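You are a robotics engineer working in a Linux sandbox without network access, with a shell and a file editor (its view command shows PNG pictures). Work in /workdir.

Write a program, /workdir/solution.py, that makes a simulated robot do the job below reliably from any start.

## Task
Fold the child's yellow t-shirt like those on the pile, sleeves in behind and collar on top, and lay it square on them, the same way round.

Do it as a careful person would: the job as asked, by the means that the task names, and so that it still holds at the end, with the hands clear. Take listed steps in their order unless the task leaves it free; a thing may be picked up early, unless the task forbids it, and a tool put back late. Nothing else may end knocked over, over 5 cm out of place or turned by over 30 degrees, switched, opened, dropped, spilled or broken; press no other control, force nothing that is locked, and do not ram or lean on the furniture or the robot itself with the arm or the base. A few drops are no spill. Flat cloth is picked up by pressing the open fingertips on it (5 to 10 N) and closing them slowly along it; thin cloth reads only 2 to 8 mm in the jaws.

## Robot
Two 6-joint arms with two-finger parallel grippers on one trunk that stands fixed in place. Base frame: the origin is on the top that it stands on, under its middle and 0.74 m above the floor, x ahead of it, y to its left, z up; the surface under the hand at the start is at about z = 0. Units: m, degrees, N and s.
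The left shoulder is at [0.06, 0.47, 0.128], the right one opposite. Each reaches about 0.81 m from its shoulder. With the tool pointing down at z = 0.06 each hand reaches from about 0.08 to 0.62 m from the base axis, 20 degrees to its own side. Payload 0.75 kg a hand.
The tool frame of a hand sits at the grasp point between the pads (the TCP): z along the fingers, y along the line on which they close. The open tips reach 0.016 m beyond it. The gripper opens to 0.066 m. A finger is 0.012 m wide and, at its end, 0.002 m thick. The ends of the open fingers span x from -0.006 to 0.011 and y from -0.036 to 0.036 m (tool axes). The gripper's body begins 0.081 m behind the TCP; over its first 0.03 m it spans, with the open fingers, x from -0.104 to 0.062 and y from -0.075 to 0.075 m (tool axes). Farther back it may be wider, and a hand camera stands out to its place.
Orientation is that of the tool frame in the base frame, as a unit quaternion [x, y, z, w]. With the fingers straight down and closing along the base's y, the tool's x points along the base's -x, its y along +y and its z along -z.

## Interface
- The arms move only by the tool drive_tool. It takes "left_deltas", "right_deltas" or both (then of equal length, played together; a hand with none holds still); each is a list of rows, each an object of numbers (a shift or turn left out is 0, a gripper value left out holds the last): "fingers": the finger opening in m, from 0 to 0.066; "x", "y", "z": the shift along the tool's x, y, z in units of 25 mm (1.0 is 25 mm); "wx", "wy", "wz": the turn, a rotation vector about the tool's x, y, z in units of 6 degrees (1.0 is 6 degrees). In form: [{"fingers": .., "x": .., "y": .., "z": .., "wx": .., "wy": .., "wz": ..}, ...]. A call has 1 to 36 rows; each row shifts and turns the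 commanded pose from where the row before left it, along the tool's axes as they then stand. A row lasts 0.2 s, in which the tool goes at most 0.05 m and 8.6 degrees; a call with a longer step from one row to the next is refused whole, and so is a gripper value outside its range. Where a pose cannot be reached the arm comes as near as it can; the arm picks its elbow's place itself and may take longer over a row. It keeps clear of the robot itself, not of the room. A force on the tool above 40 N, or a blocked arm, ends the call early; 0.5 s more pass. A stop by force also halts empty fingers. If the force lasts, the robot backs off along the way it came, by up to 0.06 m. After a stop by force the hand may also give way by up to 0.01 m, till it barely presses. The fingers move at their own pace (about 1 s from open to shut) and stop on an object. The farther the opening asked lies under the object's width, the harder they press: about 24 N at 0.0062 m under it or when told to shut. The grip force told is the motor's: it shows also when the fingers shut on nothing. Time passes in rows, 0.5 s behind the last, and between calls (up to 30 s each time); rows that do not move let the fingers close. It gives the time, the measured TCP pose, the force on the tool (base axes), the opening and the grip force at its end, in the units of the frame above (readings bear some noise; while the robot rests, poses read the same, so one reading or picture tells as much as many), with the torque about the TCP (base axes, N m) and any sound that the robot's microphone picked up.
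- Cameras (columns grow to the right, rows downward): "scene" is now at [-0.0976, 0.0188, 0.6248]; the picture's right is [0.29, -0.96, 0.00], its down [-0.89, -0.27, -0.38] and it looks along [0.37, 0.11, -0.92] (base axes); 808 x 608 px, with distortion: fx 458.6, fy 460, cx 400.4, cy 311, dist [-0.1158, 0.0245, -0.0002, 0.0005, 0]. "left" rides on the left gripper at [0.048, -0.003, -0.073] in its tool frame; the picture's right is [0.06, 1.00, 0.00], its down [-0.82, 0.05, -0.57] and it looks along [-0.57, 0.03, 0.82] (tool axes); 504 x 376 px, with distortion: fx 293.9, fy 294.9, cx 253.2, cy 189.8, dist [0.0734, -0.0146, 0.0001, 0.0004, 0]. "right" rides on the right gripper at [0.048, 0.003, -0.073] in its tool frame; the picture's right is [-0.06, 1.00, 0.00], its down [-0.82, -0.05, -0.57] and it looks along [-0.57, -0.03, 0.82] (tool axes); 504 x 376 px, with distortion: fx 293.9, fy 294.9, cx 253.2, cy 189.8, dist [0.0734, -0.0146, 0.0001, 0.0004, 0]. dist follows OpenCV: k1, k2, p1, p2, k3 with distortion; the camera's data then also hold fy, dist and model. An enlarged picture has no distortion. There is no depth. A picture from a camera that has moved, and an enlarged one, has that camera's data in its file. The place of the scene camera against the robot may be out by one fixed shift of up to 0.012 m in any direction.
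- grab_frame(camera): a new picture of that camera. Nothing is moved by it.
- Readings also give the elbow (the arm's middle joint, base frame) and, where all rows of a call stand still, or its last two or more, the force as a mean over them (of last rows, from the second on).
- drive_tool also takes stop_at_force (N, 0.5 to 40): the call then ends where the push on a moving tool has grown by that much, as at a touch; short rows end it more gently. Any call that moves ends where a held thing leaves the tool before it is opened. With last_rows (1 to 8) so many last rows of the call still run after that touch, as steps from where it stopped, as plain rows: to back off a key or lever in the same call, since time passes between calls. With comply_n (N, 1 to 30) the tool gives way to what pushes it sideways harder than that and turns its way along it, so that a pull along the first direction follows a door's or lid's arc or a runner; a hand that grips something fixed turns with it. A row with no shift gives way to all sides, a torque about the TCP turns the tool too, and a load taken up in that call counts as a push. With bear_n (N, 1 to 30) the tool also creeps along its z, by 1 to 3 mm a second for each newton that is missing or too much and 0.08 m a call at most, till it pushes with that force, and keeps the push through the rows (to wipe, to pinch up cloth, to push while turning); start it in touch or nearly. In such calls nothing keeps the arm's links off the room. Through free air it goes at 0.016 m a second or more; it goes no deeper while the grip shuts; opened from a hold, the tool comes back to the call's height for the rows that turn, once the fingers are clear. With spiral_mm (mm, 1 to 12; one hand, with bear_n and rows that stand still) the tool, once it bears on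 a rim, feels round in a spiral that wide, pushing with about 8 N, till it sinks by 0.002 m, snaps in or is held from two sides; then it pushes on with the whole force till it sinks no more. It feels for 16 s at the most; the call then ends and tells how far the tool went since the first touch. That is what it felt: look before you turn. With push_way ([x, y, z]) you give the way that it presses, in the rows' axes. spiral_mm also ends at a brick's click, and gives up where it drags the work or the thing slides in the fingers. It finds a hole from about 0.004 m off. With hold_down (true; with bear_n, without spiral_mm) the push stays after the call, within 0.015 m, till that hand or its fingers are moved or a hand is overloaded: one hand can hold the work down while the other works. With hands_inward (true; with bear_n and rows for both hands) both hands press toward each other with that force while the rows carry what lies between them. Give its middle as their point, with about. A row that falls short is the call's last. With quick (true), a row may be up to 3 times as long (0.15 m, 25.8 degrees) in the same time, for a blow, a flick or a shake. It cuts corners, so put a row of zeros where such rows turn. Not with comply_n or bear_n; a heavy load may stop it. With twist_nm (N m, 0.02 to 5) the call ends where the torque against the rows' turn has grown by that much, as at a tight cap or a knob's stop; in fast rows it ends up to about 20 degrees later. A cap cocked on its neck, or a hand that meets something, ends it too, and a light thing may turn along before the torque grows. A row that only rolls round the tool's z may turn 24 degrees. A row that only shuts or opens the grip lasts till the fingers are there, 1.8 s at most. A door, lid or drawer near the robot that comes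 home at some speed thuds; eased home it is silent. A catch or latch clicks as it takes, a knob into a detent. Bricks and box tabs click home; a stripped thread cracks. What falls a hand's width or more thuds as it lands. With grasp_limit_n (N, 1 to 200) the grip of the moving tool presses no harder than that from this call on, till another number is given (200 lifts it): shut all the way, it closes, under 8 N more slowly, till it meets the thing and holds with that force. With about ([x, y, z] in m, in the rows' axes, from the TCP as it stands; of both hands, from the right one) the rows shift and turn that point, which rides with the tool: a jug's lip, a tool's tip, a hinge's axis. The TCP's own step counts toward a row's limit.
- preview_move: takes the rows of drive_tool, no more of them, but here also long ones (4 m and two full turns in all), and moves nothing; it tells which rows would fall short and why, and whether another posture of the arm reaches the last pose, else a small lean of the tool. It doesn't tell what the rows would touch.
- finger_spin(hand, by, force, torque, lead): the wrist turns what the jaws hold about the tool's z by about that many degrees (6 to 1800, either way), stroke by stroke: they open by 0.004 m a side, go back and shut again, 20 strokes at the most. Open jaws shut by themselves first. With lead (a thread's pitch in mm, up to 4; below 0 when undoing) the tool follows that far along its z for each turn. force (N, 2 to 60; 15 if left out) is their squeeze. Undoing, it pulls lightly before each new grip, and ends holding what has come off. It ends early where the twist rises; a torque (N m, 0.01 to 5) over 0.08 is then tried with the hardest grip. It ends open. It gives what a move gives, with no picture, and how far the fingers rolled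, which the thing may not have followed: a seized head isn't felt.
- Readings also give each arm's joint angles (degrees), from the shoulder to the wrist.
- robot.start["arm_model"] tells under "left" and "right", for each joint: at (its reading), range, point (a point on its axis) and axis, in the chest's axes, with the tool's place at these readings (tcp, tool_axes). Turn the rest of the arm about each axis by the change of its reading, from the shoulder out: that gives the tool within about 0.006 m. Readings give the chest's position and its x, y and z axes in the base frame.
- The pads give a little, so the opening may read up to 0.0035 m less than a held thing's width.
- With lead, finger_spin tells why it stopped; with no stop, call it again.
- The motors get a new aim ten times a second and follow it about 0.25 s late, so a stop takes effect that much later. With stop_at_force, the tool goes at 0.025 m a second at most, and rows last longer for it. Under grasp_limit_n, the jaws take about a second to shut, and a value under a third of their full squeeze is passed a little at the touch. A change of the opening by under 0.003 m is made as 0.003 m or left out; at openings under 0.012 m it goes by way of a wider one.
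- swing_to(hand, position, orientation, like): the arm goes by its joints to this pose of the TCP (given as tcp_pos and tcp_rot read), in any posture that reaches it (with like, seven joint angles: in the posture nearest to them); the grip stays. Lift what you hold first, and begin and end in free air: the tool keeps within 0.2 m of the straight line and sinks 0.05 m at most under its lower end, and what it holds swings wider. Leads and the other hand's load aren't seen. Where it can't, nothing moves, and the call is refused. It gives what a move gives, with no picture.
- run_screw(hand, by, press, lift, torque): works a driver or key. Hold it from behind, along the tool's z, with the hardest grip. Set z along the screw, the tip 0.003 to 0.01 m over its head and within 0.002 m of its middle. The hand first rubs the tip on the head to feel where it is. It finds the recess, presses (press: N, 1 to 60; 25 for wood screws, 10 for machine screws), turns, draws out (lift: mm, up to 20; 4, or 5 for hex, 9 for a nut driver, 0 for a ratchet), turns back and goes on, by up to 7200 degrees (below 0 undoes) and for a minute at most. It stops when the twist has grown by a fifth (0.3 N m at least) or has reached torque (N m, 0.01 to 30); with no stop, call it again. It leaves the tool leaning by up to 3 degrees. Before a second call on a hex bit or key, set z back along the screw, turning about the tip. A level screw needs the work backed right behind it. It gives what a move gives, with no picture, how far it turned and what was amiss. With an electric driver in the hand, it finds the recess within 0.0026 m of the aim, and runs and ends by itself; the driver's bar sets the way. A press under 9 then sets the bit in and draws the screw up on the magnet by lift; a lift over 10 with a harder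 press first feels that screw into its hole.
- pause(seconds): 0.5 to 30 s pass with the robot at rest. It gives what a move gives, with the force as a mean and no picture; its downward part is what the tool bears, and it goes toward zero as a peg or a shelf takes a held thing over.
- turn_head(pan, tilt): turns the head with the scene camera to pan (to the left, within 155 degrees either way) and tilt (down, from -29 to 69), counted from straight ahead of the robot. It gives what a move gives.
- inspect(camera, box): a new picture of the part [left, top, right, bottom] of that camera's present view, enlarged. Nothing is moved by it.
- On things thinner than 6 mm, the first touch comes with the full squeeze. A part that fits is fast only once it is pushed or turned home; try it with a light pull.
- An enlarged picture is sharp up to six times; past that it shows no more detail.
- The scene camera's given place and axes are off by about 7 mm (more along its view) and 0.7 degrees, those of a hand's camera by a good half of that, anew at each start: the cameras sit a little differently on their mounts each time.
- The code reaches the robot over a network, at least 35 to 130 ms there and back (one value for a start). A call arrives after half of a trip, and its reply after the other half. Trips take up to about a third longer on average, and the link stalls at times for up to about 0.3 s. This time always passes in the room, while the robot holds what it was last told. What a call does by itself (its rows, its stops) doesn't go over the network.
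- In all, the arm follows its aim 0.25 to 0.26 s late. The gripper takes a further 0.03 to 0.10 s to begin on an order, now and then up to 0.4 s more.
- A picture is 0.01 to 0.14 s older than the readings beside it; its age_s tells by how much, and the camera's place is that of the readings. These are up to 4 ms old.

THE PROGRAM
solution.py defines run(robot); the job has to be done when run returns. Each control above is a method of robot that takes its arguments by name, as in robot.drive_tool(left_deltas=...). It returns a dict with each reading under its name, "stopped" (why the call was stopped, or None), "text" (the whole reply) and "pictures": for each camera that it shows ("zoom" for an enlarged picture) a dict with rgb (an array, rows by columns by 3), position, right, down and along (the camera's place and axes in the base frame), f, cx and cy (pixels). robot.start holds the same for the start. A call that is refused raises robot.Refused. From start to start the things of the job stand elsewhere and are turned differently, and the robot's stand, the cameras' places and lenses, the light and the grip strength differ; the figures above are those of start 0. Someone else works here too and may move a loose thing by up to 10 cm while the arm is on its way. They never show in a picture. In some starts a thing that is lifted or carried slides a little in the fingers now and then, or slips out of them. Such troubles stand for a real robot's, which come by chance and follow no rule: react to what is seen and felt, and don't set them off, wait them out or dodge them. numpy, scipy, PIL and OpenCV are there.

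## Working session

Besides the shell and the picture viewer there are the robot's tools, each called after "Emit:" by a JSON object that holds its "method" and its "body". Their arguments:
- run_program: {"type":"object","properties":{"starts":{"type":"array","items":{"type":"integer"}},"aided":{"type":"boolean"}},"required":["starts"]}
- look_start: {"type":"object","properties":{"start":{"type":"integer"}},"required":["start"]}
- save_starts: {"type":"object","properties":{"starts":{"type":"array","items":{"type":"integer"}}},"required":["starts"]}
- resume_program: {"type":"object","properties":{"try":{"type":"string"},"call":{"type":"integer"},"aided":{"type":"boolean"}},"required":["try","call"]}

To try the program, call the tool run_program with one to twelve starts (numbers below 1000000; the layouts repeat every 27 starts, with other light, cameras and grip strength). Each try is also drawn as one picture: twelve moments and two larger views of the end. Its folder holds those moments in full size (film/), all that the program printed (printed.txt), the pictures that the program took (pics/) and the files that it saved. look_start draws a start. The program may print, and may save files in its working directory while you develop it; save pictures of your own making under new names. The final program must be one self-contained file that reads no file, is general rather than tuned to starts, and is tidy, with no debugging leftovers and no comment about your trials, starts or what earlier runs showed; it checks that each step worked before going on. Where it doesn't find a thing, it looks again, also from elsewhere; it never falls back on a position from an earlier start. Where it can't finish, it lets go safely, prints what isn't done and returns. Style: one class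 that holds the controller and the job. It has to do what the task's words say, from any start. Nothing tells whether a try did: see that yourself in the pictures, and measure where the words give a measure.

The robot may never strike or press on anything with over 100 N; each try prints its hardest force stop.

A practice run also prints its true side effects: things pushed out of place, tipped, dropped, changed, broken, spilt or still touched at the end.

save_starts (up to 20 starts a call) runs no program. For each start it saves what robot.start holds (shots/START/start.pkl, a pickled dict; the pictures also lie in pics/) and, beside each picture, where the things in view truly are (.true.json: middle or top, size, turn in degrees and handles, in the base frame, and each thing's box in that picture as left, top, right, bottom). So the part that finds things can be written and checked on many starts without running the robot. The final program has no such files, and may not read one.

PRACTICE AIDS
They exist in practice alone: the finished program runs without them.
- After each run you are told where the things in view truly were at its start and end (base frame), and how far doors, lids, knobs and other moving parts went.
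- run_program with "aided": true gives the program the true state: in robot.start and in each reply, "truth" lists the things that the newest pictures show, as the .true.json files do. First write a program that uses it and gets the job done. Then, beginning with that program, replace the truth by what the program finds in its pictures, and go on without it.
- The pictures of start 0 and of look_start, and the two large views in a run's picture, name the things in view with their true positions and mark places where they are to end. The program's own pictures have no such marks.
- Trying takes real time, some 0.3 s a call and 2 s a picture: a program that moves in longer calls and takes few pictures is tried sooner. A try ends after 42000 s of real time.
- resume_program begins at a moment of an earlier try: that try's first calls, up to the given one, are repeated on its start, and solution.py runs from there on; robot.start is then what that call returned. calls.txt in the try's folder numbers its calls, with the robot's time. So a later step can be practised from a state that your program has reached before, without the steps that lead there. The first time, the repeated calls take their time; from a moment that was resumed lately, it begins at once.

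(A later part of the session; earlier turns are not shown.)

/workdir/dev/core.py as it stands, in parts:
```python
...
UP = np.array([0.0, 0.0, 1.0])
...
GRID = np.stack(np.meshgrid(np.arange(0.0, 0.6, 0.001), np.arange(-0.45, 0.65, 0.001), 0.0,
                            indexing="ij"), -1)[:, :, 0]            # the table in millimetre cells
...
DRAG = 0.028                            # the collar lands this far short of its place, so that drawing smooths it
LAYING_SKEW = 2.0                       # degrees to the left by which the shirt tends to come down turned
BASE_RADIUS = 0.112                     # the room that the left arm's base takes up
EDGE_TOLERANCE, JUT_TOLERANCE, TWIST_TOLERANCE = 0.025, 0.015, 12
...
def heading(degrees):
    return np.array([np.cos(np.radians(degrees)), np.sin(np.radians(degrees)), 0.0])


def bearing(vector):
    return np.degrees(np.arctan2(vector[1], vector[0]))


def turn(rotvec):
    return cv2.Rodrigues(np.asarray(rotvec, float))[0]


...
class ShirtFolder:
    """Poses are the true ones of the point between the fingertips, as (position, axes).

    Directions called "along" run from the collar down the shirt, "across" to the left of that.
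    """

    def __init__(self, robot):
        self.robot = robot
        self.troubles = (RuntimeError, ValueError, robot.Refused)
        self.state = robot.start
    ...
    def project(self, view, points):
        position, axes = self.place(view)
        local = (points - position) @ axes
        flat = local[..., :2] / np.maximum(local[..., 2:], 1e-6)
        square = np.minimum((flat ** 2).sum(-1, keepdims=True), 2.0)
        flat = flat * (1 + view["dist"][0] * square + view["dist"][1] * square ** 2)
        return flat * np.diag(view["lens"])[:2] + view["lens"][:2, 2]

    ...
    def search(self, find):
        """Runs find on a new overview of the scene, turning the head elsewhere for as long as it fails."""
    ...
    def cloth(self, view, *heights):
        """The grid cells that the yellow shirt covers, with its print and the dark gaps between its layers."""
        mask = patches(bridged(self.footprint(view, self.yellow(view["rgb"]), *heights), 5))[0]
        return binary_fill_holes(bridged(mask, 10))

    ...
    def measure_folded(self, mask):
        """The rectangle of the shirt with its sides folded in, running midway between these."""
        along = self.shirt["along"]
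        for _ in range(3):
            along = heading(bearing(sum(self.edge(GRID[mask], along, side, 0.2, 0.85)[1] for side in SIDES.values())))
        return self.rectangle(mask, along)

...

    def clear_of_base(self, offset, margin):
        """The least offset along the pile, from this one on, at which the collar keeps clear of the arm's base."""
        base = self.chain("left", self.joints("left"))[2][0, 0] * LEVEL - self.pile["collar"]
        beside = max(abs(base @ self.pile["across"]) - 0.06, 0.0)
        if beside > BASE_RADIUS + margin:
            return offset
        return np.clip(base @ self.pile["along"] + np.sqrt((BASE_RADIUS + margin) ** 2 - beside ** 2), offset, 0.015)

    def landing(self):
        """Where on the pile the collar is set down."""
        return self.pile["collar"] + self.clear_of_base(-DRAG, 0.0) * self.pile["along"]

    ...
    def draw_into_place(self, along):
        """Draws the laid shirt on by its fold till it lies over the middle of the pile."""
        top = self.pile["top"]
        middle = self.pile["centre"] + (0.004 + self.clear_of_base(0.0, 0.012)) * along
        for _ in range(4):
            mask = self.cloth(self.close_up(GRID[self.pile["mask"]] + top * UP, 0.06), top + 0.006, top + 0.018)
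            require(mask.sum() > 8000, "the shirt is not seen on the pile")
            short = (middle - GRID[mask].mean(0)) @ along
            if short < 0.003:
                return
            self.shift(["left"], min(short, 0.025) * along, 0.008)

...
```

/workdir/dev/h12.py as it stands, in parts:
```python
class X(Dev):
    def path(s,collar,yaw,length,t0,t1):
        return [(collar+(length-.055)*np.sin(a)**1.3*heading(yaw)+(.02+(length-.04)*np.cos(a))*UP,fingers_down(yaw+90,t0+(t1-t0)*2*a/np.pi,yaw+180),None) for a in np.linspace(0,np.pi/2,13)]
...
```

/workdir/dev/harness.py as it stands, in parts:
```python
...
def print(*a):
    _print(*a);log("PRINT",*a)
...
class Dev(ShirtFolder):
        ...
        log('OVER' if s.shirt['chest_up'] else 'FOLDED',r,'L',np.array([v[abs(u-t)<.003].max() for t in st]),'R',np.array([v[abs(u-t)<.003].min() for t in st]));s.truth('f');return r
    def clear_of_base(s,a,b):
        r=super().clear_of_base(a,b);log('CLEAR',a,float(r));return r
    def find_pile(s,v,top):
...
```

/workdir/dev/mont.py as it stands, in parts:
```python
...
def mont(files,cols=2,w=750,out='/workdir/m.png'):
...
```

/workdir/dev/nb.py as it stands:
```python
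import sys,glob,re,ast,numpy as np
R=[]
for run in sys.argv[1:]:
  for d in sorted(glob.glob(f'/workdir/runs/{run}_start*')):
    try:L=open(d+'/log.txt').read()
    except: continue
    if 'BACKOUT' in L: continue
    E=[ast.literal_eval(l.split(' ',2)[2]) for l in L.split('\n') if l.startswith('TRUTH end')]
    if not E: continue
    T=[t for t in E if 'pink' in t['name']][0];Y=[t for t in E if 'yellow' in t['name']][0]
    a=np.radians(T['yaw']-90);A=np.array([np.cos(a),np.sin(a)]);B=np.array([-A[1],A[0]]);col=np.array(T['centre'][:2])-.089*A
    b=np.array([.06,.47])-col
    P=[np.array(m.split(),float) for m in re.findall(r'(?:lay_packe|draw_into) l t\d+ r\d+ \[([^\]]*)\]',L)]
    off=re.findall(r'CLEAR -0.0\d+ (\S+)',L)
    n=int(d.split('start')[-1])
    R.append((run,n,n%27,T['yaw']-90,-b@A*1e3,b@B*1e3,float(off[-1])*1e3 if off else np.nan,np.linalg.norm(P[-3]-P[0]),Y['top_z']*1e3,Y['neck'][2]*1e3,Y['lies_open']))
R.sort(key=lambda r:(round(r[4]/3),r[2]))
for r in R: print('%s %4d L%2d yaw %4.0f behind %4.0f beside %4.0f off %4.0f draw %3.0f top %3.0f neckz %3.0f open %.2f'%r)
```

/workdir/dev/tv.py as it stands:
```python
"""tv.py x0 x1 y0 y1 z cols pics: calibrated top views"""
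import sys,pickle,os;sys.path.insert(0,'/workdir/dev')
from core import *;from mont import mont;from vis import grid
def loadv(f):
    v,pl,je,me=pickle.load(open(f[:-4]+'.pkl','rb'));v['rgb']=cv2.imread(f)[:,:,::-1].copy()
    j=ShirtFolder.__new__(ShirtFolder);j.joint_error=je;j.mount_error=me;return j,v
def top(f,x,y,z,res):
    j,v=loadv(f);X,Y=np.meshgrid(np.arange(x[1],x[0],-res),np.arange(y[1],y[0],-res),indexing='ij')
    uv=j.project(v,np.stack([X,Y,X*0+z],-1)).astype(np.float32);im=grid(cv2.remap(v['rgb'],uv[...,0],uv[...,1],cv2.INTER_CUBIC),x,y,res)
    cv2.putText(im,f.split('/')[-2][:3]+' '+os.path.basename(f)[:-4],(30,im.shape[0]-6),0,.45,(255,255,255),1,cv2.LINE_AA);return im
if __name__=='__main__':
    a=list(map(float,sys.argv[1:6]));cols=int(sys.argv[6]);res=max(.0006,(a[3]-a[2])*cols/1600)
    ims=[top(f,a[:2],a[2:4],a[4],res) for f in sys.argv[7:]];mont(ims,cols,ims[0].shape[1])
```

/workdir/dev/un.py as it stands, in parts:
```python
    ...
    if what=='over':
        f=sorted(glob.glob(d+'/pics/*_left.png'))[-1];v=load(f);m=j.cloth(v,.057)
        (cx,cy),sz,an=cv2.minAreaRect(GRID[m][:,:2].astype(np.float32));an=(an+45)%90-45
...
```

View /workdir/m.png

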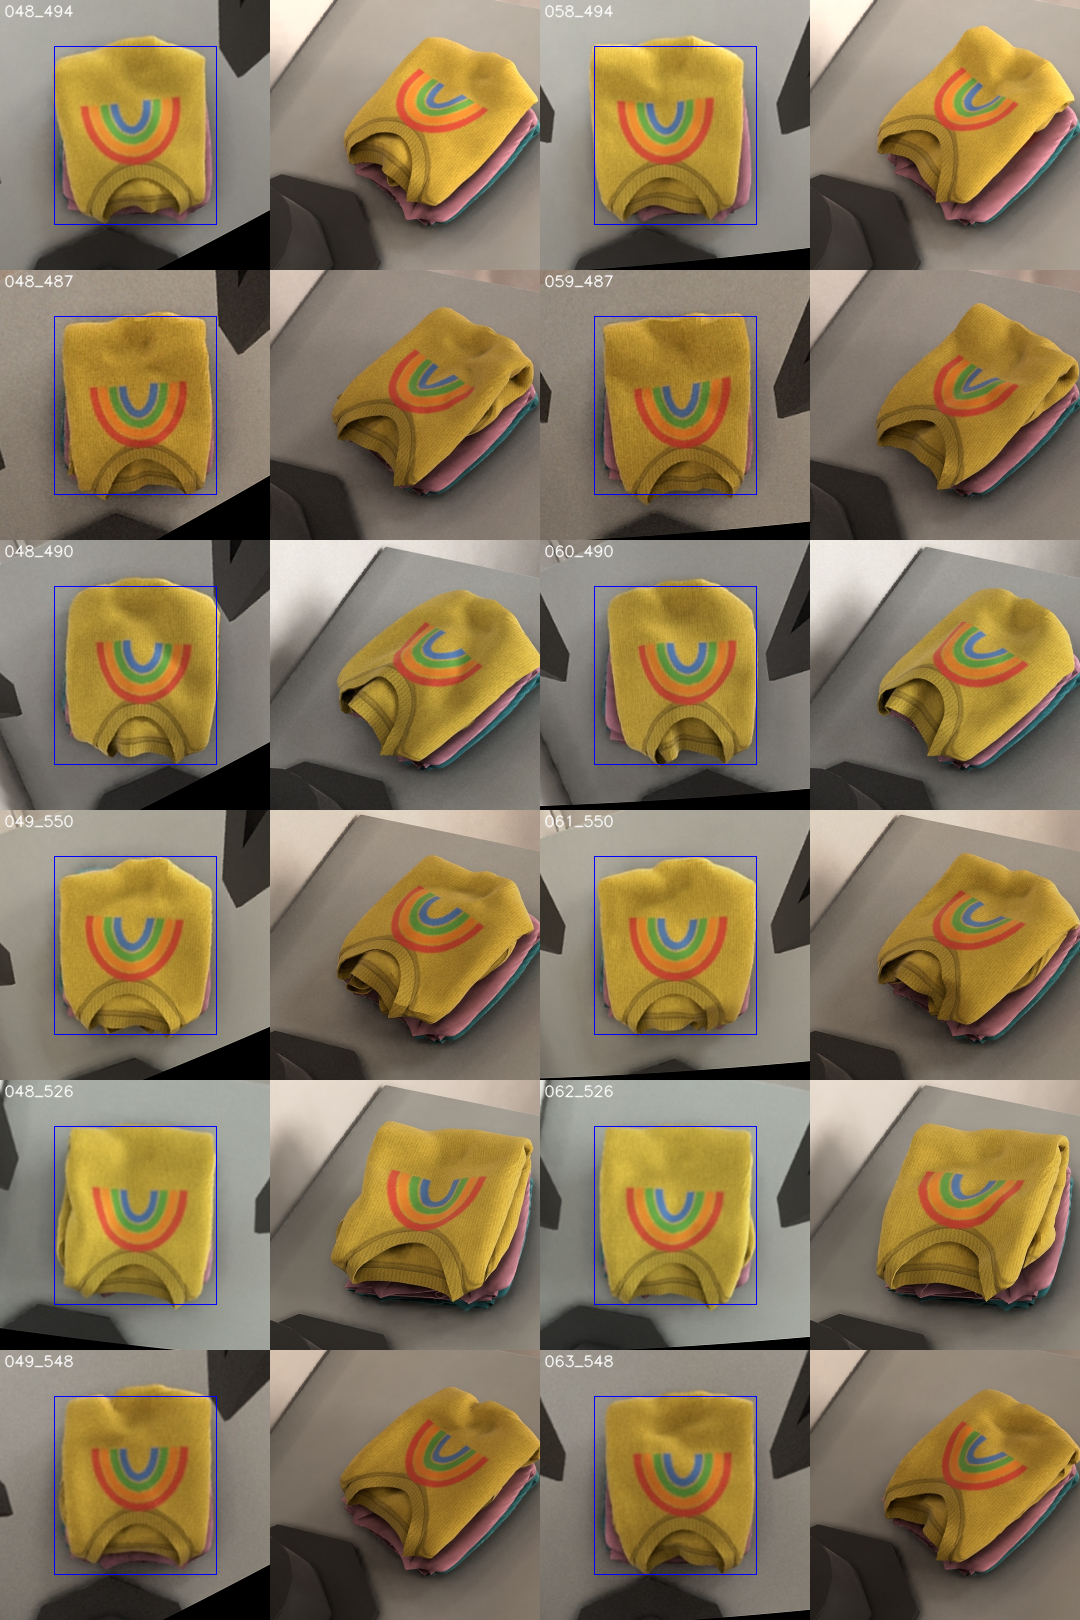

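```bash
cd /workdir && cp dev/core.py dev/core_053.py && python3 - <<'E'
p='/workdir/dev/core.py';s=open(p).read()
def rep(a,b):
    global s
    assert s.count(a)==1,a
    s=s.replace(a,b)
rep('BASE_RADIUS = 0.112                     # the room that the left arm\'s base takes up','BASE_RADIUS = 0.124                     # the room that the left arm\'s base takes up, with some to spare')
rep('def clear_of_base(self, offset, margin):','def clear_of_base(self, offset):')
rep('if beside > BASE_RADIUS + margin:','if beside > BASE_RADIUS:')
rep('np.sqrt((BASE_RADIUS + margin) ** 2 - beside ** 2)','np.sqrt(BASE_RADIUS ** 2 - beside ** 2)')
rep('self.clear_of_base(-DRAG, 0.0)','self.clear_of_base(-DRAG)')
rep('self.clear_of_base(0.0, 0.012)','self.clear_of_base(0.0)')
open(p,'w').write(s)
E
python3 dev/q.py 044 048 049 053 > /tmp/q.txt; python3 dev/nb.py 044 048 049 053 > /tmp/nb.txt
python3 - <<'E'
import re,numpy as np
Y={(l.split()[0],l.split()[1]):float(re.search(r'yaw\s+(\S+)',l)[1]) for l in open('/tmp/nb.txt')}
R=[]
for l in open('/tmp/q.txt'):
    k=tuple(l.split()[:2])
    if k not in Y or 'FAIL' in l: continue
    L=open(f'/workdir/runs/{k[0]}_start{k[1]}/log.txt').read()
    pw=float(re.findall(r'FOLDED length=(\S+) width=(\S+)',L)[-1][1])*1e3
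    pl=[float(x)*1e3 for x in re.findall(r'PILE length=\S+ width=(\S+)',L)]
    R.append((Y[k],pl[-3],pw,float(re.search(r'x(\d+)',l)[1]),eval(re.search(r'w (\[.*?\])',l)[1])[1],int(k[0]),int(k[1])))
R=np.array(sorted(R))
for r in R: print(np.round(r).astype(int))
for k in (R[:,0]<-15,(R[:,0]>=-15)&(R[:,0]<15),R[:,0]>=15): print(k.sum(),R[k].mean(0).round(1)[:5],R[k].std(0).round(1)[:5])
E
```

```text
[-30 156 154 147 143  48 522]
[-30 156 160 160 158  49 549]
[-26 154 148 159 155  48 514]
[-26 155 162 154 142  44 433]
[-26 156 167 163 155  49 541]
[-26 156 154 146 144  48 487]
[-25 159 162 151 149  48 490]
[-25 160 164 156 154  44 463]
[-25 160 176 150 149  49 544]
[-25 160 164 164 155  44 436]
[-24 154 158 152 145  44 467]
[-24 154 157 153 143  48 494]
[-24 155 161 150 147  49 548]
[-24 155 153 150 143  48 521]
[-24 156 162 172 168  44 440]
[-24 158 167 155 155  53 131]
[-24 158 166 148 139  53 104]
[-24 159 168 157 148  53  77]
[-24 159 167 159 156  53  50]
[-19 154 161 152 149  48 523]
[-19 155 164 151 150  49 550]
[ -8 156 162 157 152  53  74]
[ -8 156 156 160 158  53 101]
[ -8 156 168 164 160  53  47]
[ -8 157 165 159 154  53 128]
[  0 153 156 154 151  44 444]
[  0 154 164 162 152  49 552]
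[  3 156 160 157 154  44 461]
[  3 156 161 152 149  48 488]
[ 10 153 153 153 149  49 553]
[ 10 155 164 166 165  44 472]
[ 10 156 150 152 150  48 526]
[ 14 152 159 162 159  53  71]
[ 14 156 162 155 150  53  44]
[ 16 154 159 154 153  49 546]
[ 21 155 161 149 145  48 497]
[ 22 154 166 157 155  49 547]
[ 23 155 158 153 148  44 432]
[ 23 155 164 160 157  49 540]
[ 25 155 153 148 145  49 543]
[ 25 155 166 156 154  44 462]
[ 29 154 165 166 161  53  42]
[ 29 154 165 161 157  53  69]
[ 36 153 155 166 164  48 491]
[ 36 153 157 157 153  44 464]
[ 36 154 165 178 168  44 437]
[ 36 154 158 165 163  49 545]
[ 36 154 159 151 150  48 518]
21 [-24.7 156.6 161.7 154.7 149.9] [2.5 2.  6.  6.2 6.7]
13 [  2.5 155.1 159.9 157.9 154.1] [8.3 1.7 4.9 4.5 4.8]
14 [ 28.1 154.3 160.7 158.6 155.2] [6.6 0.6 4.2 7.8 6.8]
```

```bash
cd /workdir && sed -i "s/def clear_of_base(s,a,b):/def clear_of_base(s,a):/; s/r=super().clear_of_base(a,b);/r=super().clear_of_base(a);/" dev/harness.py && cp dev/core.py solution.py && python3 -m py_compile solution.py && awk 'length>120' solution.py; python3 -m pyflakes solution.py 2>&1 | head; diff dev/core_053.py solution.py; md5sum solution.py
```

```text
python3.13: No module named pyflakes
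36c36
< BASE_RADIUS = 0.112                     # the room that the left arm's base takes up
---
> BASE_RADIUS = 0.124                     # the room that the left arm's base takes up, with some to spare
766c766
<     def clear_of_base(self, offset, margin):
---
>     def clear_of_base(self, offset):
770c770
<         if beside > BASE_RADIUS + margin:
---
>         if beside > BASE_RADIUS:
772c772
<         return np.clip(base @ self.pile["along"] + np.sqrt((BASE_RADIUS + margin) ** 2 - beside ** 2), offset, 0.015)
---
>         return np.clip(base @ self.pile["along"] + np.sqrt(BASE_RADIUS ** 2 - beside ** 2), offset, 0.015)
776c776
<         return self.pile["collar"] + self.clear_of_base(-DRAG, 0.0) * self.pile["along"]
---
>         return self.pile["collar"] + self.clear_of_base(-DRAG) * self.pile["along"]
795c795
<         middle = self.pile["centre"] + (0.004 + self.clear_of_base(0.0, 0.012)) * along
---
>         middle = self.pile["centre"] + (0.004 + self.clear_of_base(0.0)) * along
9549fdbba20a972096412e68c2edcde9  solution.py
```

Emit:
{"method": "run_program", "body": {"starts": [26,717,718,719,720,721,722,723,724,725,726,727]}}

```text
start 26: the program ran to its end; ended at 192 s after 138 calls; force stops 0; side effects: none; picture: runs/064_start26/film.png
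truly, at the start (base frame, m): yellow t-shirt middle [0.241, 0.02, 0.002], its own corners (two of the hem, then the upper outer ends) [[0.423, 0.155, 0.002], [0.424, -0.114, 0.005], [0.154, -0.189, 0.003], [0.153, 0.229, 0.003]], the middle of its top edge [0.081, 0.02, 0.002], 100% lying open; folded pink t-shirt middle [0.299, 0.347, 0.03], turned 82.0 degrees; folded teal t-shirt middle [0.304, 0.362, 0.01], turned 79.0 degrees
truly, at the end (base frame, m): yellow t-shirt middle [0.305, 0.349, 0.057], its own corners (two of the hem, then the upper outer ends) [[0.206, 0.315, 0.041], [0.221, 0.387, 0.057], [0.294, 0.324, 0.056], [0.3, 0.385, 0.062]], the middle of its top edge [0.22, 0.374, 0.073], 27% lying open; folded pink t-shirt middle [0.299, 0.347, 0.03], turned 82.0 degrees; folded teal t-shirt middle [0.304, 0.362, 0.01], turned 79.0 degrees
The shirt lies folded on the pile.

start 717: the program ran to its end; ended at 195 s after 147 calls; force stops 0; side effects: none; picture: runs/064_start717/film.png
truly, at the start (base frame, m): yellow t-shirt middle [0.241, 0.02, 0.002], its own corners (two of the hem, then the upper outer ends) [[0.424, 0.155, 0.002], [0.423, -0.114, 0.005], [0.154, -0.189, 0.003], [0.154, 0.229, 0.003]], the middle of its top edge [0.081, 0.02, 0.002], 100% lying open; folded pink t-shirt middle [0.267, 0.386, 0.03], turned 119.0 degrees; folded teal t-shirt middle [0.266, 0.393, 0.01], turned 117.0 degrees
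truly, at the end (base frame, m): yellow t-shirt middle [0.284, 0.393, 0.059], its own corners (two of the hem, then the upper outer ends) [[0.274, 0.307, 0.044], [0.238, 0.394, 0.042], [0.29, 0.356, 0.061], [0.241, 0.418, 0.063]], the middle of its top edge [0.2, 0.349, 0.049], 27% lying open; folded pink t-shirt middle [0.267, 0.386, 0.03], turned 119.0 degrees; folded teal t-shirt middle [0.266, 0.393, 0.01], turned 117.0 degrees
The shirt lies folded on the pile.

start 718: the program ran to its end; ended at 188 s after 138 calls; force stops 0; side effects: none; picture: runs/064_start718/film.png
truly, at the start (base frame, m): yellow t-shirt middle [0.241, 0.02, 0.002], its own corners (two of the hem, then the upper outer ends) [[0.424, 0.155, 0.002], [0.423, -0.114, 0.005], [0.154, -0.189, 0.003], [0.154, 0.229, 0.003]], the middle of its top edge [0.081, 0.02, 0.002], 100% lying open; folded pink t-shirt middle [0.318, 0.332, 0.03], turned 84.0 degrees; folded teal t-shirt middle [0.322, 0.346, 0.01], turned 81.0 degrees
truly, at the end (base frame, m): yellow t-shirt middle [0.329, 0.327, 0.057], its own corners (two of the hem, then the upper outer ends) [[0.256, 0.317, 0.043], [0.255, 0.371, 0.057], [0.319, 0.288, 0.064], [0.32, 0.379, 0.061]], the middle of its top edge [0.238, 0.339, 0.042], 28% lying open; folded pink t-shirt middle [0.318, 0.332, 0.03], turned 84.0 degrees; folded teal t-shirt middle [0.322, 0.346, 0.01], turned 81.0 degrees
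The shirt lies folded on the pile.

start 719: the program ran to its end; ended at 183 s after 138 calls; force stops 0; side effects: none; picture: runs/064_start719/film.png
truly, at the start (base frame, m): yellow t-shirt middle [0.241, 0.02, 0.002], its own corners (two of the hem, then the upper outer ends) [[0.423, 0.155, 0.002], [0.424, -0.114, 0.005], [0.154, -0.189, 0.003], [0.153, 0.229, 0.003]], the middle of its top edge [0.081, 0.02, 0.002], 100% lying open; folded pink t-shirt middle [0.297, 0.378, 0.03], turned 104.0 degrees; folded teal t-shirt middle [0.297, 0.381, 0.01], turned 102.0 degrees
truly, at the end (base frame, m): yellow t-shirt middle [0.307, 0.379, 0.057], its own corners (two of the hem, then the upper outer ends) [[0.231, 0.324, 0.047], [0.238, 0.404, 0.042], [0.303, 0.337, 0.062], [0.284, 0.412, 0.06]], the middle of its top edge [0.214, 0.365, 0.067], 27% lying open; folded pink t-shirt middle [0.297, 0.378, 0.03], turned 104.0 degrees; folded teal t-shirt middle [0.297, 0.381, 0.01], turned 102.0 degrees
The shirt lies folded on the pile.

start 720: the program ran to its end; ended at 185 s after 143 calls; force stops 0; side effects: none; picture: runs/064_start720/film.png
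truly, at the start (base frame, m): yellow t-shirt middle [0.241, 0.02, 0.002], its own corners (two of the hem, then the upper outer ends) [[0.424, 0.155, 0.002], [0.423, -0.114, 0.005], [0.154, -0.189, 0.003], [0.154, 0.229, 0.003]], the middle of its top edge [0.081, 0.02, 0.002], 100% lying open; folded pink t-shirt middle [0.279, 0.354, 0.03], turned 106.0 degrees; folded teal t-shirt middle [0.279, 0.357, 0.01], turned 104.0 degrees
truly, at the end (base frame, m): yellow t-shirt middle [0.295, 0.352, 0.056], its own corners (two of the hem, then the upper outer ends) [[0.217, 0.295, 0.042], [0.213, 0.383, 0.048], [0.302, 0.302, 0.066], [0.266, 0.391, 0.059]], the middle of its top edge [0.203, 0.334, 0.042], 27% lying open; folded pink t-shirt middle [0.279, 0.354, 0.03], turned 106.0 degrees; folded teal t-shirt middle [0.279, 0.357, 0.01], turned 104.0 degrees
The shirt lies folded on the pile.

start 721: the program ran to its end; ended at 190 s after 141 calls; force stops 0; side effects: none; picture: runs/064_start721/film.png
truly, at the start (base frame, m): yellow t-shirt middle [0.241, 0.02, 0.002], its own corners (two of the hem, then the upper outer ends) [[0.423, 0.155, 0.002], [0.424, -0.114, 0.005], [0.154, -0.189, 0.003], [0.153, 0.229, 0.003]], the middle of its top edge [0.081, 0.02, 0.002], 100% lying open; folded pink t-shirt middle [0.313, 0.337, 0.03], turned 103.0 degrees; folded teal t-shirt middle [0.313, 0.34, 0.01], turned 100.0 degrees
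truly, at the end (base frame, m): yellow t-shirt middle [0.323, 0.331, 0.057], its own corners (two of the hem, then the upper outer ends) [[0.246, 0.254, 0.037], [0.22, 0.37, 0.052], [0.321, 0.288, 0.055], [0.299, 0.361, 0.062]], the middle of its top edge [0.241, 0.324, 0.047], 27% lying open; folded pink t-shirt middle [0.313, 0.337, 0.03], turned 103.0 degrees; folded teal t-shirt middle [0.313, 0.34, 0.01], turned 100.0 degrees
The shirt lies folded on the pile.

start 722: the program ran to its end; ended at 192 s after 141 calls; force stops 0; side effects: none; picture: runs/064_start722/film.png
truly, at the start (base frame, m): yellow t-shirt middle [0.241, 0.02, 0.002], its own corners (two of the hem, then the upper outer ends) [[0.423, 0.155, 0.002], [0.424, -0.114, 0.005], [0.154, -0.189, 0.003], [0.153, 0.229, 0.003]], the middle of its top edge [0.081, 0.02, 0.002], 100% lying open; folded pink t-shirt middle [0.312, 0.333, 0.03], turned 82.0 degrees; folded teal t-shirt middle [0.317, 0.348, 0.01], turned 79.0 degrees
truly, at the end (base frame, m): yellow t-shirt middle [0.324, 0.337, 0.057], its own corners (two of the hem, then the upper outer ends) [[0.226, 0.301, 0.045], [0.289, 0.429, 0.041], [0.306, 0.305, 0.06], [0.325, 0.38, 0.061]], the middle of its top edge [0.242, 0.362, 0.042], 28% lying open; folded pink t-shirt middle [0.312, 0.333, 0.03], turned 82.0 degrees; folded teal t-shirt middle [0.317, 0.348, 0.01], turned 79.0 degrees
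The shirt lies folded on the pile.

start 723: the program ran to its end; ended at 194 s after 145 calls; force stops 0; side effects: none; picture: runs/064_start723/film.png
truly, at the start (base frame, m): yellow t-shirt middle [0.241, 0.02, 0.002], its own corners (two of the hem, then the upper outer ends) [[0.423, 0.155, 0.002], [0.424, -0.114, 0.005], [0.154, -0.189, 0.003], [0.153, 0.229, 0.003]], the middle of its top edge [0.081, 0.02, 0.002], 100% lying open; folded pink t-shirt middle [0.306, 0.4, 0.03], turned 108.0 degrees; folded teal t-shirt middle [0.306, 0.403, 0.01], turned 105.0 degrees
truly, at the end (base frame, m): yellow t-shirt middle [0.318, 0.398, 0.056], its own corners (two of the hem, then the upper outer ends) [[0.24, 0.337, 0.042], [0.212, 0.402, 0.05], [0.33, 0.345, 0.054], [0.293, 0.437, 0.063]], the middle of its top edge [0.235, 0.378, 0.049], 26% lying open; folded pink t-shirt middle [0.306, 0.4, 0.03], turned 108.0 degrees; folded teal t-shirt middle [0.306, 0.403, 0.01], turned 105.0 degrees
The shirt lies folded on the pile.

start 724: the program ran to its end; ended at 188 s after 139 calls; force stops 0; side effects: none; picture: runs/064_start724/film.png
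truly, at the start (base frame, m): yellow t-shirt middle [0.241, 0.02, 0.002], its own corners (two of the hem, then the upper outer ends) [[0.423, 0.155, 0.002], [0.424, -0.114, 0.005], [0.154, -0.189, 0.003], [0.153, 0.229, 0.003]], the middle of its top edge [0.081, 0.02, 0.002], 100% lying open; folded pink t-shirt middle [0.265, 0.35, 0.03], turned 103.0 degrees; folded teal t-shirt middle [0.265, 0.354, 0.01], turned 101.0 degrees
truly, at the end (base frame, m): yellow t-shirt middle [0.276, 0.353, 0.057], its own corners (two of the hem, then the upper outer ends) [[0.196, 0.287, 0.046], [0.176, 0.379, 0.042], [0.284, 0.315, 0.061], [0.252, 0.393, 0.062]], the middle of its top edge [0.188, 0.33, 0.053], 27% lying open; folded pink t-shirt middle [0.265, 0.35, 0.03], turned 103.0 degrees; folded teal t-shirt middle [0.265, 0.354, 0.01], turned 101.0 degrees
The shirt lies folded on the pile.

start 725: the program ran to its end; ended at 188 s after 141 calls; force stops 0; side effects: none; picture: runs/064_start725/film.png
truly, at the start (base frame, m): yellow t-shirt middle [0.241, 0.02, 0.002], its own corners (two of the hem, then the upper outer ends) [[0.424, 0.155, 0.002], [0.423, -0.114, 0.005], [0.154, -0.189, 0.003], [0.154, 0.229, 0.003]], the middle of its top edge [0.081, 0.02, 0.002], 100% lying open; folded pink t-shirt middle [0.268, 0.418, 0.03], turned 66.0 degrees; folded teal t-shirt middle [0.275, 0.429, 0.01], turned 64.0 degrees
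truly, at the end (base frame, m): yellow t-shirt middle [0.277, 0.413, 0.056], its own corners (two of the hem, then the upper outer ends) [[0.186, 0.412, 0.042], [0.228, 0.466, 0.051], [0.253, 0.386, 0.058], [0.284, 0.453, 0.057]], the middle of its top edge [0.199, 0.442, 0.042], 27% lying open; folded pink t-shirt middle [0.268, 0.418, 0.03], turned 66.0 degrees; folded teal t-shirt middle [0.275, 0.429, 0.01], turned 64.0 degrees
The shirt lies folded on the pile.

start 726: the program ran to its end; ended at 187 s after 142 calls; force stops 0; side effects: none; picture: runs/064_start726/film.png
truly, at the start (base frame, m): yellow t-shirt middle [0.241, 0.02, 0.002], its own corners (two of the hem, then the upper outer ends) [[0.423, 0.155, 0.002], [0.424, -0.114, 0.005], [0.154, -0.189, 0.003], [0.153, 0.229, 0.003]], the middle of its top edge [0.081, 0.02, 0.002], 100% lying open; folded pink t-shirt middle [0.255, 0.344, 0.03], turned 96.0 degrees; folded teal t-shirt middle [0.255, 0.35, 0.01], turned 93.0 degrees
truly, at the end (base frame, m): yellow t-shirt middle [0.269, 0.343, 0.057], its own corners (two of the hem, then the upper outer ends) [[0.18, 0.274, 0.041], [0.207, 0.36, 0.042], [0.254, 0.314, 0.057], [0.255, 0.39, 0.067]], the middle of its top edge [0.182, 0.349, 0.042], 26% lying open; folded pink t-shirt middle [0.255, 0.344, 0.03], turned 96.0 degrees; folded teal t-shirt middle [0.255, 0.35, 0.01], turned 93.0 degrees
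The shirt lies folded on the pile.

start 727: the program ran to its end; ended at 186 s after 147 calls; force stops 0; side effects: none; picture: runs/064_start727/film.png
truly, at the start (base frame, m): yellow t-shirt middle [0.241, 0.02, 0.002], its own corners (two of the hem, then the upper outer ends) [[0.423, 0.155, 0.002], [0.424, -0.114, 0.005], [0.154, -0.189, 0.003], [0.153, 0.229, 0.003]], the middle of its top edge [0.081, 0.02, 0.002], 100% lying open; folded pink t-shirt middle [0.325, 0.378, 0.03], turned 87.0 degrees; folded teal t-shirt middle [0.329, 0.389, 0.01], turned 84.0 degrees
truly, at the end (base frame, m): yellow t-shirt middle [0.336, 0.378, 0.055], its own corners (two of the hem, then the upper outer ends) [[0.235, 0.324, 0.039], [0.262, 0.456, 0.05], [0.325, 0.34, 0.058], [0.329, 0.416, 0.06]], the middle of its top edge [0.247, 0.391, 0.042], 28% lying open; folded pink t-shirt middle [0.325, 0.378, 0.03], turned 87.0 degrees; folded teal t-shirt middle [0.329, 0.389, 0.01], turned 84.0 degrees
The shirt lies folded on the pile.
```

```bash
cd /workdir && cp solution.py dev/core_064.py && python3 dev/un.py 064
```

```text
26 178x157 fill 0.87 ang -16
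717 186x156 fill 0.87 ang 33
718 181x156 fill 0.88 ang -4
719 183x155 fill 0.89 ang 11
720 178x156 fill 0.87 ang 13
721 186x158 fill 0.87 ang 9
722 192x169 fill 0.88 ang -15
723 177x151 fill 0.87 ang 22
724 180x153 fill 0.87 ang 16
725 175x158 fill 0.88 ang -20
726 182x146 fill 0.87 ang 5
727 182x162 fill 0.90 ang -3
```

View /workdir/m_un.png

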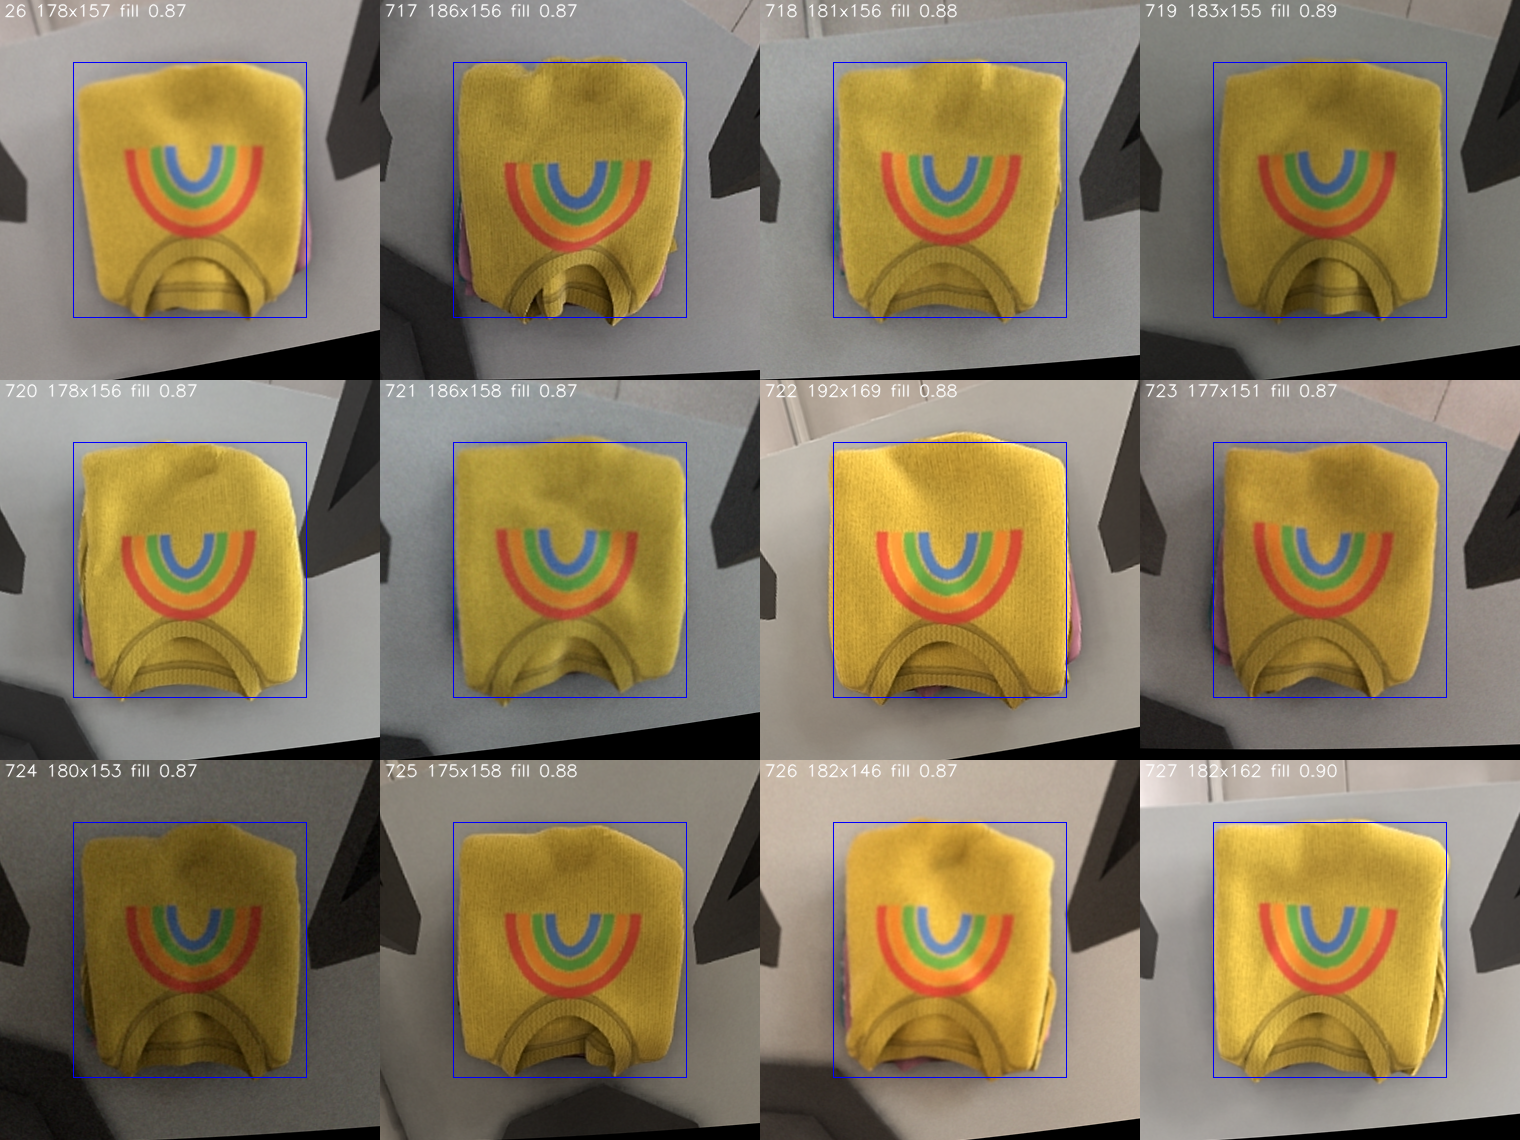

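```bash
cd /workdir && head -5 runs/064_start26/calls.txt | cut -c1-300; ls runs/064_start26/pics | tail -6; cat runs/064_start26/pics/$(ls runs/064_start26/pics | grep left.json | tail -1); echo
cat > dev/edges.py <<'E'
"""edges.py run truthfile: overhead outline anchored at the true neck point, against the true pile"""
import sys,glob,json;sys.path.insert(0,'/workdir/dev')
from core import *;from mont import mont
run=sys.argv[1];T=eval(open(sys.argv[2]).read())
def load(f):
    s=json.load(open(f[:-4]+'.json'));rgb=cv2.imread(f)[:,:,::-1].copy()
    lens=np.array([[s["f"],0,s["cx"]],[0,s.get("fy",s["f"]),s["cy"]],[0,0,1]]);ax=Rotation.from_matrix(np.transpose([s["right"],s["down"],s["along"]])).as_matrix()
    return dict(camera='scene',rgb=rgb,lens=lens,dist=np.array(s.get('dist',np.zeros(5)),float),given=(np.array(s['position']),ax),hinges=None)
j=ShirtFolder.__new__(ShirtFolder);j.mount_error=dict(scene=np.zeros(6));ims=[]
for n,(pile,yaw,mid,neck,h1,h2) in T.items():
    d=f'/workdir/runs/{run}_start{n}';v=load(sorted(glob.glob(d+'/pics/*_left.png'))[-1]);m=j.cloth(v,.057)
    pile,mid,neck,h1,h2=(np.r_[p,0]/1e3 for p in(pile,mid,neck,h1,h2));A=heading(yaw-90);B=np.cross(UP,A)
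    j.shirt=dict(along=A);r=j.measure_folded(m);P=GRID[m]-r['centre'];u,w=P@r['along'],P@r['across']
    tips=[w[(s*w>0)][np.argmin(u[s*w>0])] for s in(1,-1)];wn=np.mean(tips);seen=r['centre']+wn*r['across']+u[abs(w-wn)<.002].min()*r['along']
    out=[]
    for rot in (0,bearing(mid-neck)-bearing(GRID[m].mean(0)-seen)):
        Q=(GRID[m]-seen)@turn(np.radians(rot)*UP).T+neck-pile;a,b=Q@A*1e3,Q@B*1e3
        out.append(f"collar {a.min()+89:+.0f} fold {a.max()-89:+.0f} right {b.min()+81.5:+.0f} left {b.max()-81.5:+.0f} twist {bearing(r['along'])+rot-yaw+90:+.0f}")
    print(n,' | '.join(out),f"| jut {r['jut']*1e3:.0f} neck off {wn*1e3:+.0f} hem across {(h1-pile)@B*1e3:+.0f},{(h2-pile)@B*1e3:+.0f} along {(h1-pile)@A*1e3:+.0f},{(h2-pile)@A*1e3:+.0f}")
    s=load(sorted(glob.glob(d+'/pics/*_scene.png'))[-1]);x,y=j.project(s,pile+.04*UP).astype(int)
    im=cv2.resize(np.ascontiguousarray(s['rgb'][y-75:y+75,x-90:x+90,::-1]),(396,330),interpolation=cv2.INTER_CUBIC);cv2.putText(im,str(n),(4,16),0,.55,(255,255,255),1,cv2.LINE_AA);ims.append(im)
mont(ims,4,396)
E
cat > /tmp/t064.txt <<'E'
{26:((299,347),82,(305,349),(220,374),(206,315),(221,387)),
717:((267,386),119,(284,393),(200,349),(274,307),(238,394)),
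718:((318,332),84,(329,327),(238,339),(256,317),(255,371)),
719:((297,378),104,(307,379),(214,365),(231,324),(238,404)),
720:((279,354),106,(295,352),(203,334),(217,295),(213,383)),
721:((313,337),103,(323,331),(241,324),(246,254),(220,370)),
722:((312,333),82,(324,337),(242,362),(226,301),(289,429)),
723:((306,400),108,(318,398),(235,378),(240,337),(212,402)),
724:((265,350),103,(276,353),(188,330),(196,287),(176,379)),
725:((268,418),66,(277,413),(199,442),(186,412),(228,466)),
726:((255,344),96,(269,343),(182,349),(180,274),(207,360)),
727:((325,378),87,(336,378),(247,391),(235,324),(262,456))}
E
python3 dev/edges.py 064 /tmp/t064.txt
```

```text
1 1.8 s drive_tool
2 3.1 s turn_head
3 3.2 s grab_frame
4 3.4 s inspect
5 4.0 s inspect
152_zoom.json
152_zoom.png
158_scene.json
158_scene.png
160_left.json
160_left.png
{"position": [0.2706, 0.3575, 0.3769], "right": [0.1001, 0.9949, -0.0163], "down": [0.9573, -0.0918, 0.2743], "along": [0.2714, -0.043, -0.9616], "f": 293.9, "cx": 253.2, "cy": 189.8, "fy": 294.9, "dist": [0.0734, -0.0146, 0.0001, 0.0004, 0], "model": "radial", "age_s": 0.099}
26 collar -4 fold -2 right +0 left -2 twist -6 | collar -4 fold -2 right +1 left -2 twist -6 | jut 4 neck off +4 hem across -45,+29 along -88,-83
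717 collar -2 fold +9 right +11 left +5 twist +3 | collar -1 fold +7 right -1 left -7 twist -2 | jut 4 neck off -1 hem across -72,+21 along -32,-21
718 collar -4 fold +1 right +0 left -7 twist -0 | collar -4 fold +1 right -0 left -7 twist -1 | jut 4 neck off +1 hem across -21,+32 along -60,-67
719 collar -0 fold +5 right +5 left -0 twist -3 | collar -2 fold +5 right -3 left -4 twist -6 | jut 2 neck off -1 hem across -36,+40 along -77,-51
720 collar -2 fold +1 right -1 left -10 twist +2 | collar -2 fold +1 right -1 left -10 twist +1 | jut 4 neck off +10 hem across -40,+46 along -76,-55
721 collar -1 fold +3 right -9 left -9 twist -4 | collar +0 fold +2 right -12 left -10 twist -6 | jut 1 neck off +5 hem across -66,+53 along -84,-83
722 collar -5 fold +12 right -1 left +12 twist -6 | collar -4 fold +13 right +0 left +13 twist -5 | jut 2 neck off +5 hem across -44,+92 along -81,-36
723 collar -3 fold +2 right +5 left -9 twist +2 | collar -2 fold +1 right +1 left -12 twist +0 | jut 3 neck off +7 hem across -40,+31 along -82,-89
724 collar -1 fold +2 right +9 left +2 twist +3 | collar -1 fold +1 right +6 left -4 twist +1 | jut 2 neck off -1 hem across -46,+48 along -81,-80
725 collar +1 fold +1 right -2 left -5 twist +2 | collar -0 fold +2 right +0 left -1 twist +4 | jut 2 neck off +1 hem across -39,+28 along -72,-56
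726 collar -0 fold +5 right +7 left -9 twist +0 | collar -1 fold +5 right +7 left -9 twist -0 | jut 3 neck off +14 hem across -62,+21 along -82,-46
727 collar -2 fold +2 right -2 left -2 twist -1 | collar -2 fold +2 right +0 left -0 twist -0 | jut 3 neck off +8 hem across -59,+75 along -87,-67
```

View /workdir/m.png

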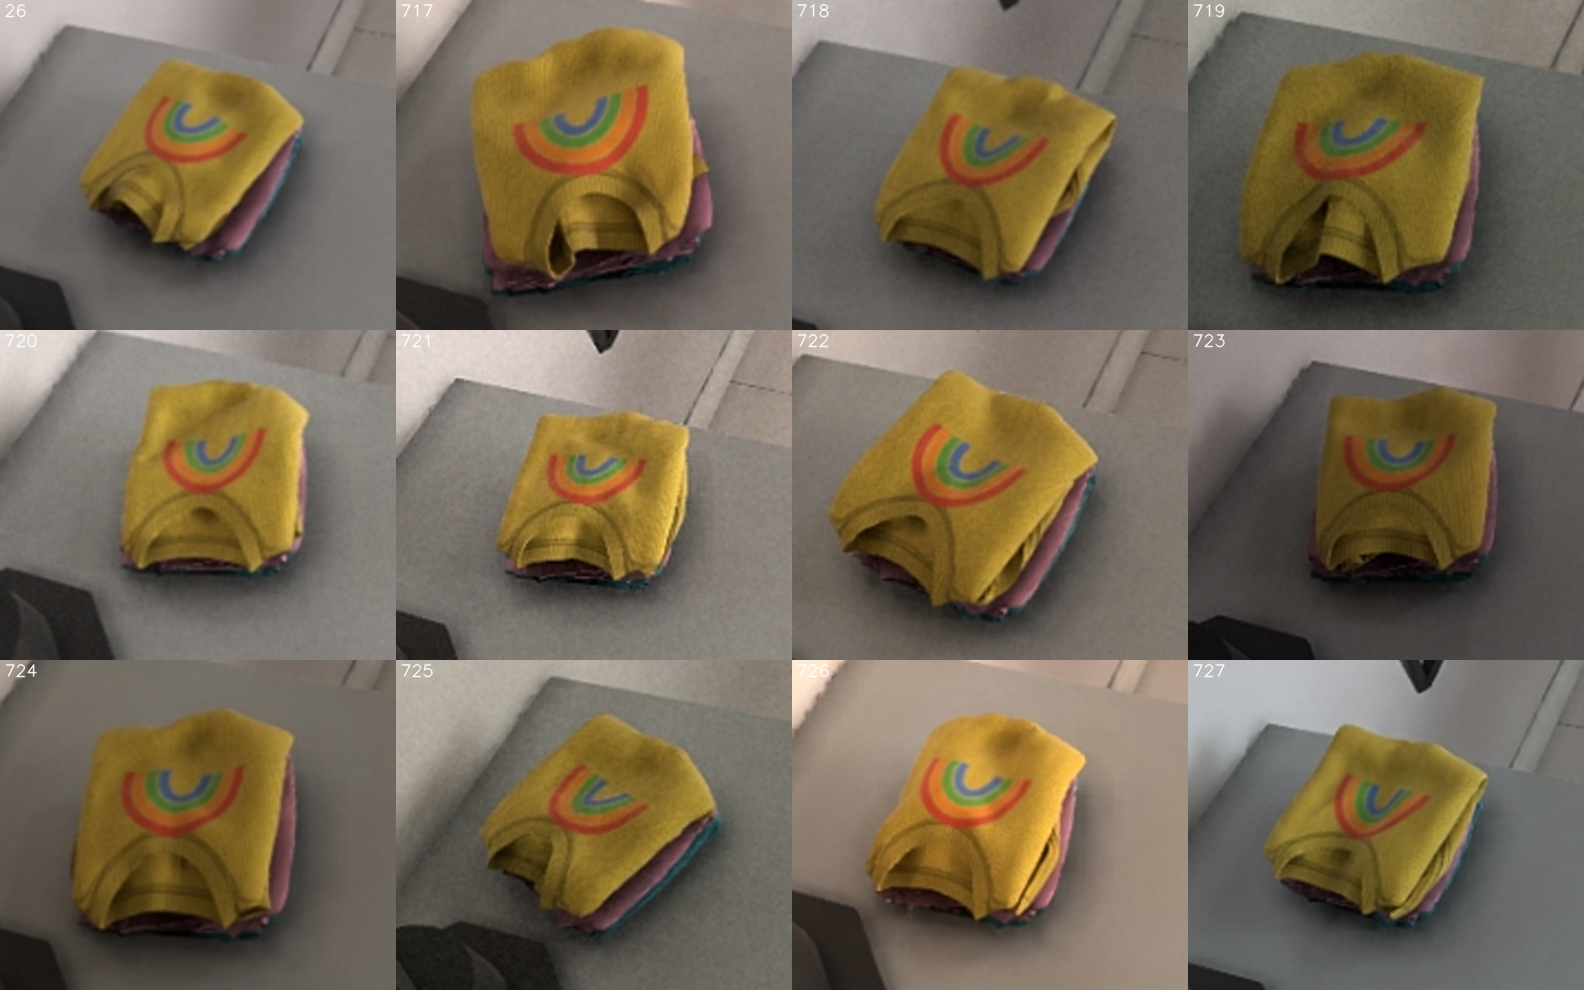

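```bash
cd /workdir && sed -i 's/# degrees to the left by which the shirt tends to come down turned/# degrees that the laying path bears right, against the hanging cloth'"'"'s twist/' dev/core.py && cp dev/core.py solution.py && python3 -m py_compile solution.py && awk 'length>120' solution.py; diff dev/core_064.py solution.py; grep -n '#' solution.py | cut -c1-130; grep -nE 'open\(|pickle|truth|imwrite|import os' solution.py; md5sum solution.py
```

```text
35c35
< LAYING_SKEW = 2.0                       # degrees to the left by which the shirt tends to come down turned
---
> LAYING_SKEW = 2.0                       # degrees that the laying path bears right, against the hanging cloth's twist
18:TIP = np.array([0.0, 0.0, 0.016])       # fingertips in the tool frame
20:HEAD_POSES = ((15, 56), (0, 60), (30, 52), (-20, 56), (15, 45))     # pan and tilt to look from
22:                            indexing="ij"), -1)[:, :, 0]            # the table in millimetre cells
24:FLAT_Z, STRIP_Z, PACKET_Z = 0.002, 0.008, 0.015     # height of the shirt's outline: open, sides in, halved
25:RIM = 0.7                               # height of the pile's outline, as a part of its whole height
26:ROUNDING = 0.007                        # the pile is this much larger than its outline seems
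27:SLEEVE_SLACK = 0.09                     # a sleeve is carried this much short of its mirror image, then drawn on
28:CREASE_BULGE = 0.001                    # a side's crease eases outward by this much when the sleeve is let go
29:HEM_INSET, SIDE_INSET = 0.010, 0.016    # where the hem's corners are pinched
30:HEM_ROLL = 88                           # degrees outward that the wrists can face all the way to the shoulders
31:FOLD_ALLOWANCE = 0.016                  # the chest half gets this much more than half of the length
32:HEM_OFFSET = 0.004                      # the hem goes this far left, as the halves shear when they are laid out
33:SCOOP_TILT, SCOOP_OPENING = 25, 0.063   # the fingers as they take the packet by its fold
34:DRAG = 0.028                            # the collar lands this far short of its place, so that drawing smooths it
35:LAYING_SKEW = 2.0                       # degrees that the laying path bears right, against the hanging cloth's twist
36:BASE_RADIUS = 0.124                     # the room that the left arm's base takes up, with some to spare
38:RELAY_FROM = 1.25                       # laying it again loosens the fold, so it takes this many tolerances
101:        self.trail = {}                 # for each hand that holds cloth, the poses by which to put it back
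106:    # ---------------------------------------------------------------- kinematics
185:    # ---------------------------------------------------------------- motion
269:    # ---------------------------------------------------------------- gripping
345:    # ---------------------------------------------------------------- cameras
414:    # ---------------------------------------------------------------- seeing the shirt
484:    # ---------------------------------------------------------------- seeing the pile
550:    # ---------------------------------------------------------------- calibration
573:        # The expected size of each error: an arm's joints, then its camera's turn and shift; last the scene camera.
595:        # shift from the shirt's middle (ahead, to the hand's own side, up), yaw, tilt, toward
623:    # ---------------------------------------------------------------- folding the sides in
643:        # Swinging out toward the hem turns the whole side over with the sleeve; the lean keeps the wrist bent.
686:    # ---------------------------------------------------------------- folding in half
736:    # ---------------------------------------------------------------- laying it on the pile
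741:        # Leaning the fingers keeps the elbow off the wall; the wrist allows more of it toward the left.
750:        side = 1 if self.shirt["chest_up"] else -1      # the same finger always gets the chest's side
753:        grip -= 0.003 * axes[:, 0]                      # the fingertips are not centred on the tool's axis
762:        # If it has to go back, it is laid out again rather than lowered in a heap.
848:    # ---------------------------------------------------------------- the job
2d99dc10817433df364dea14663bba0e  solution.py
```

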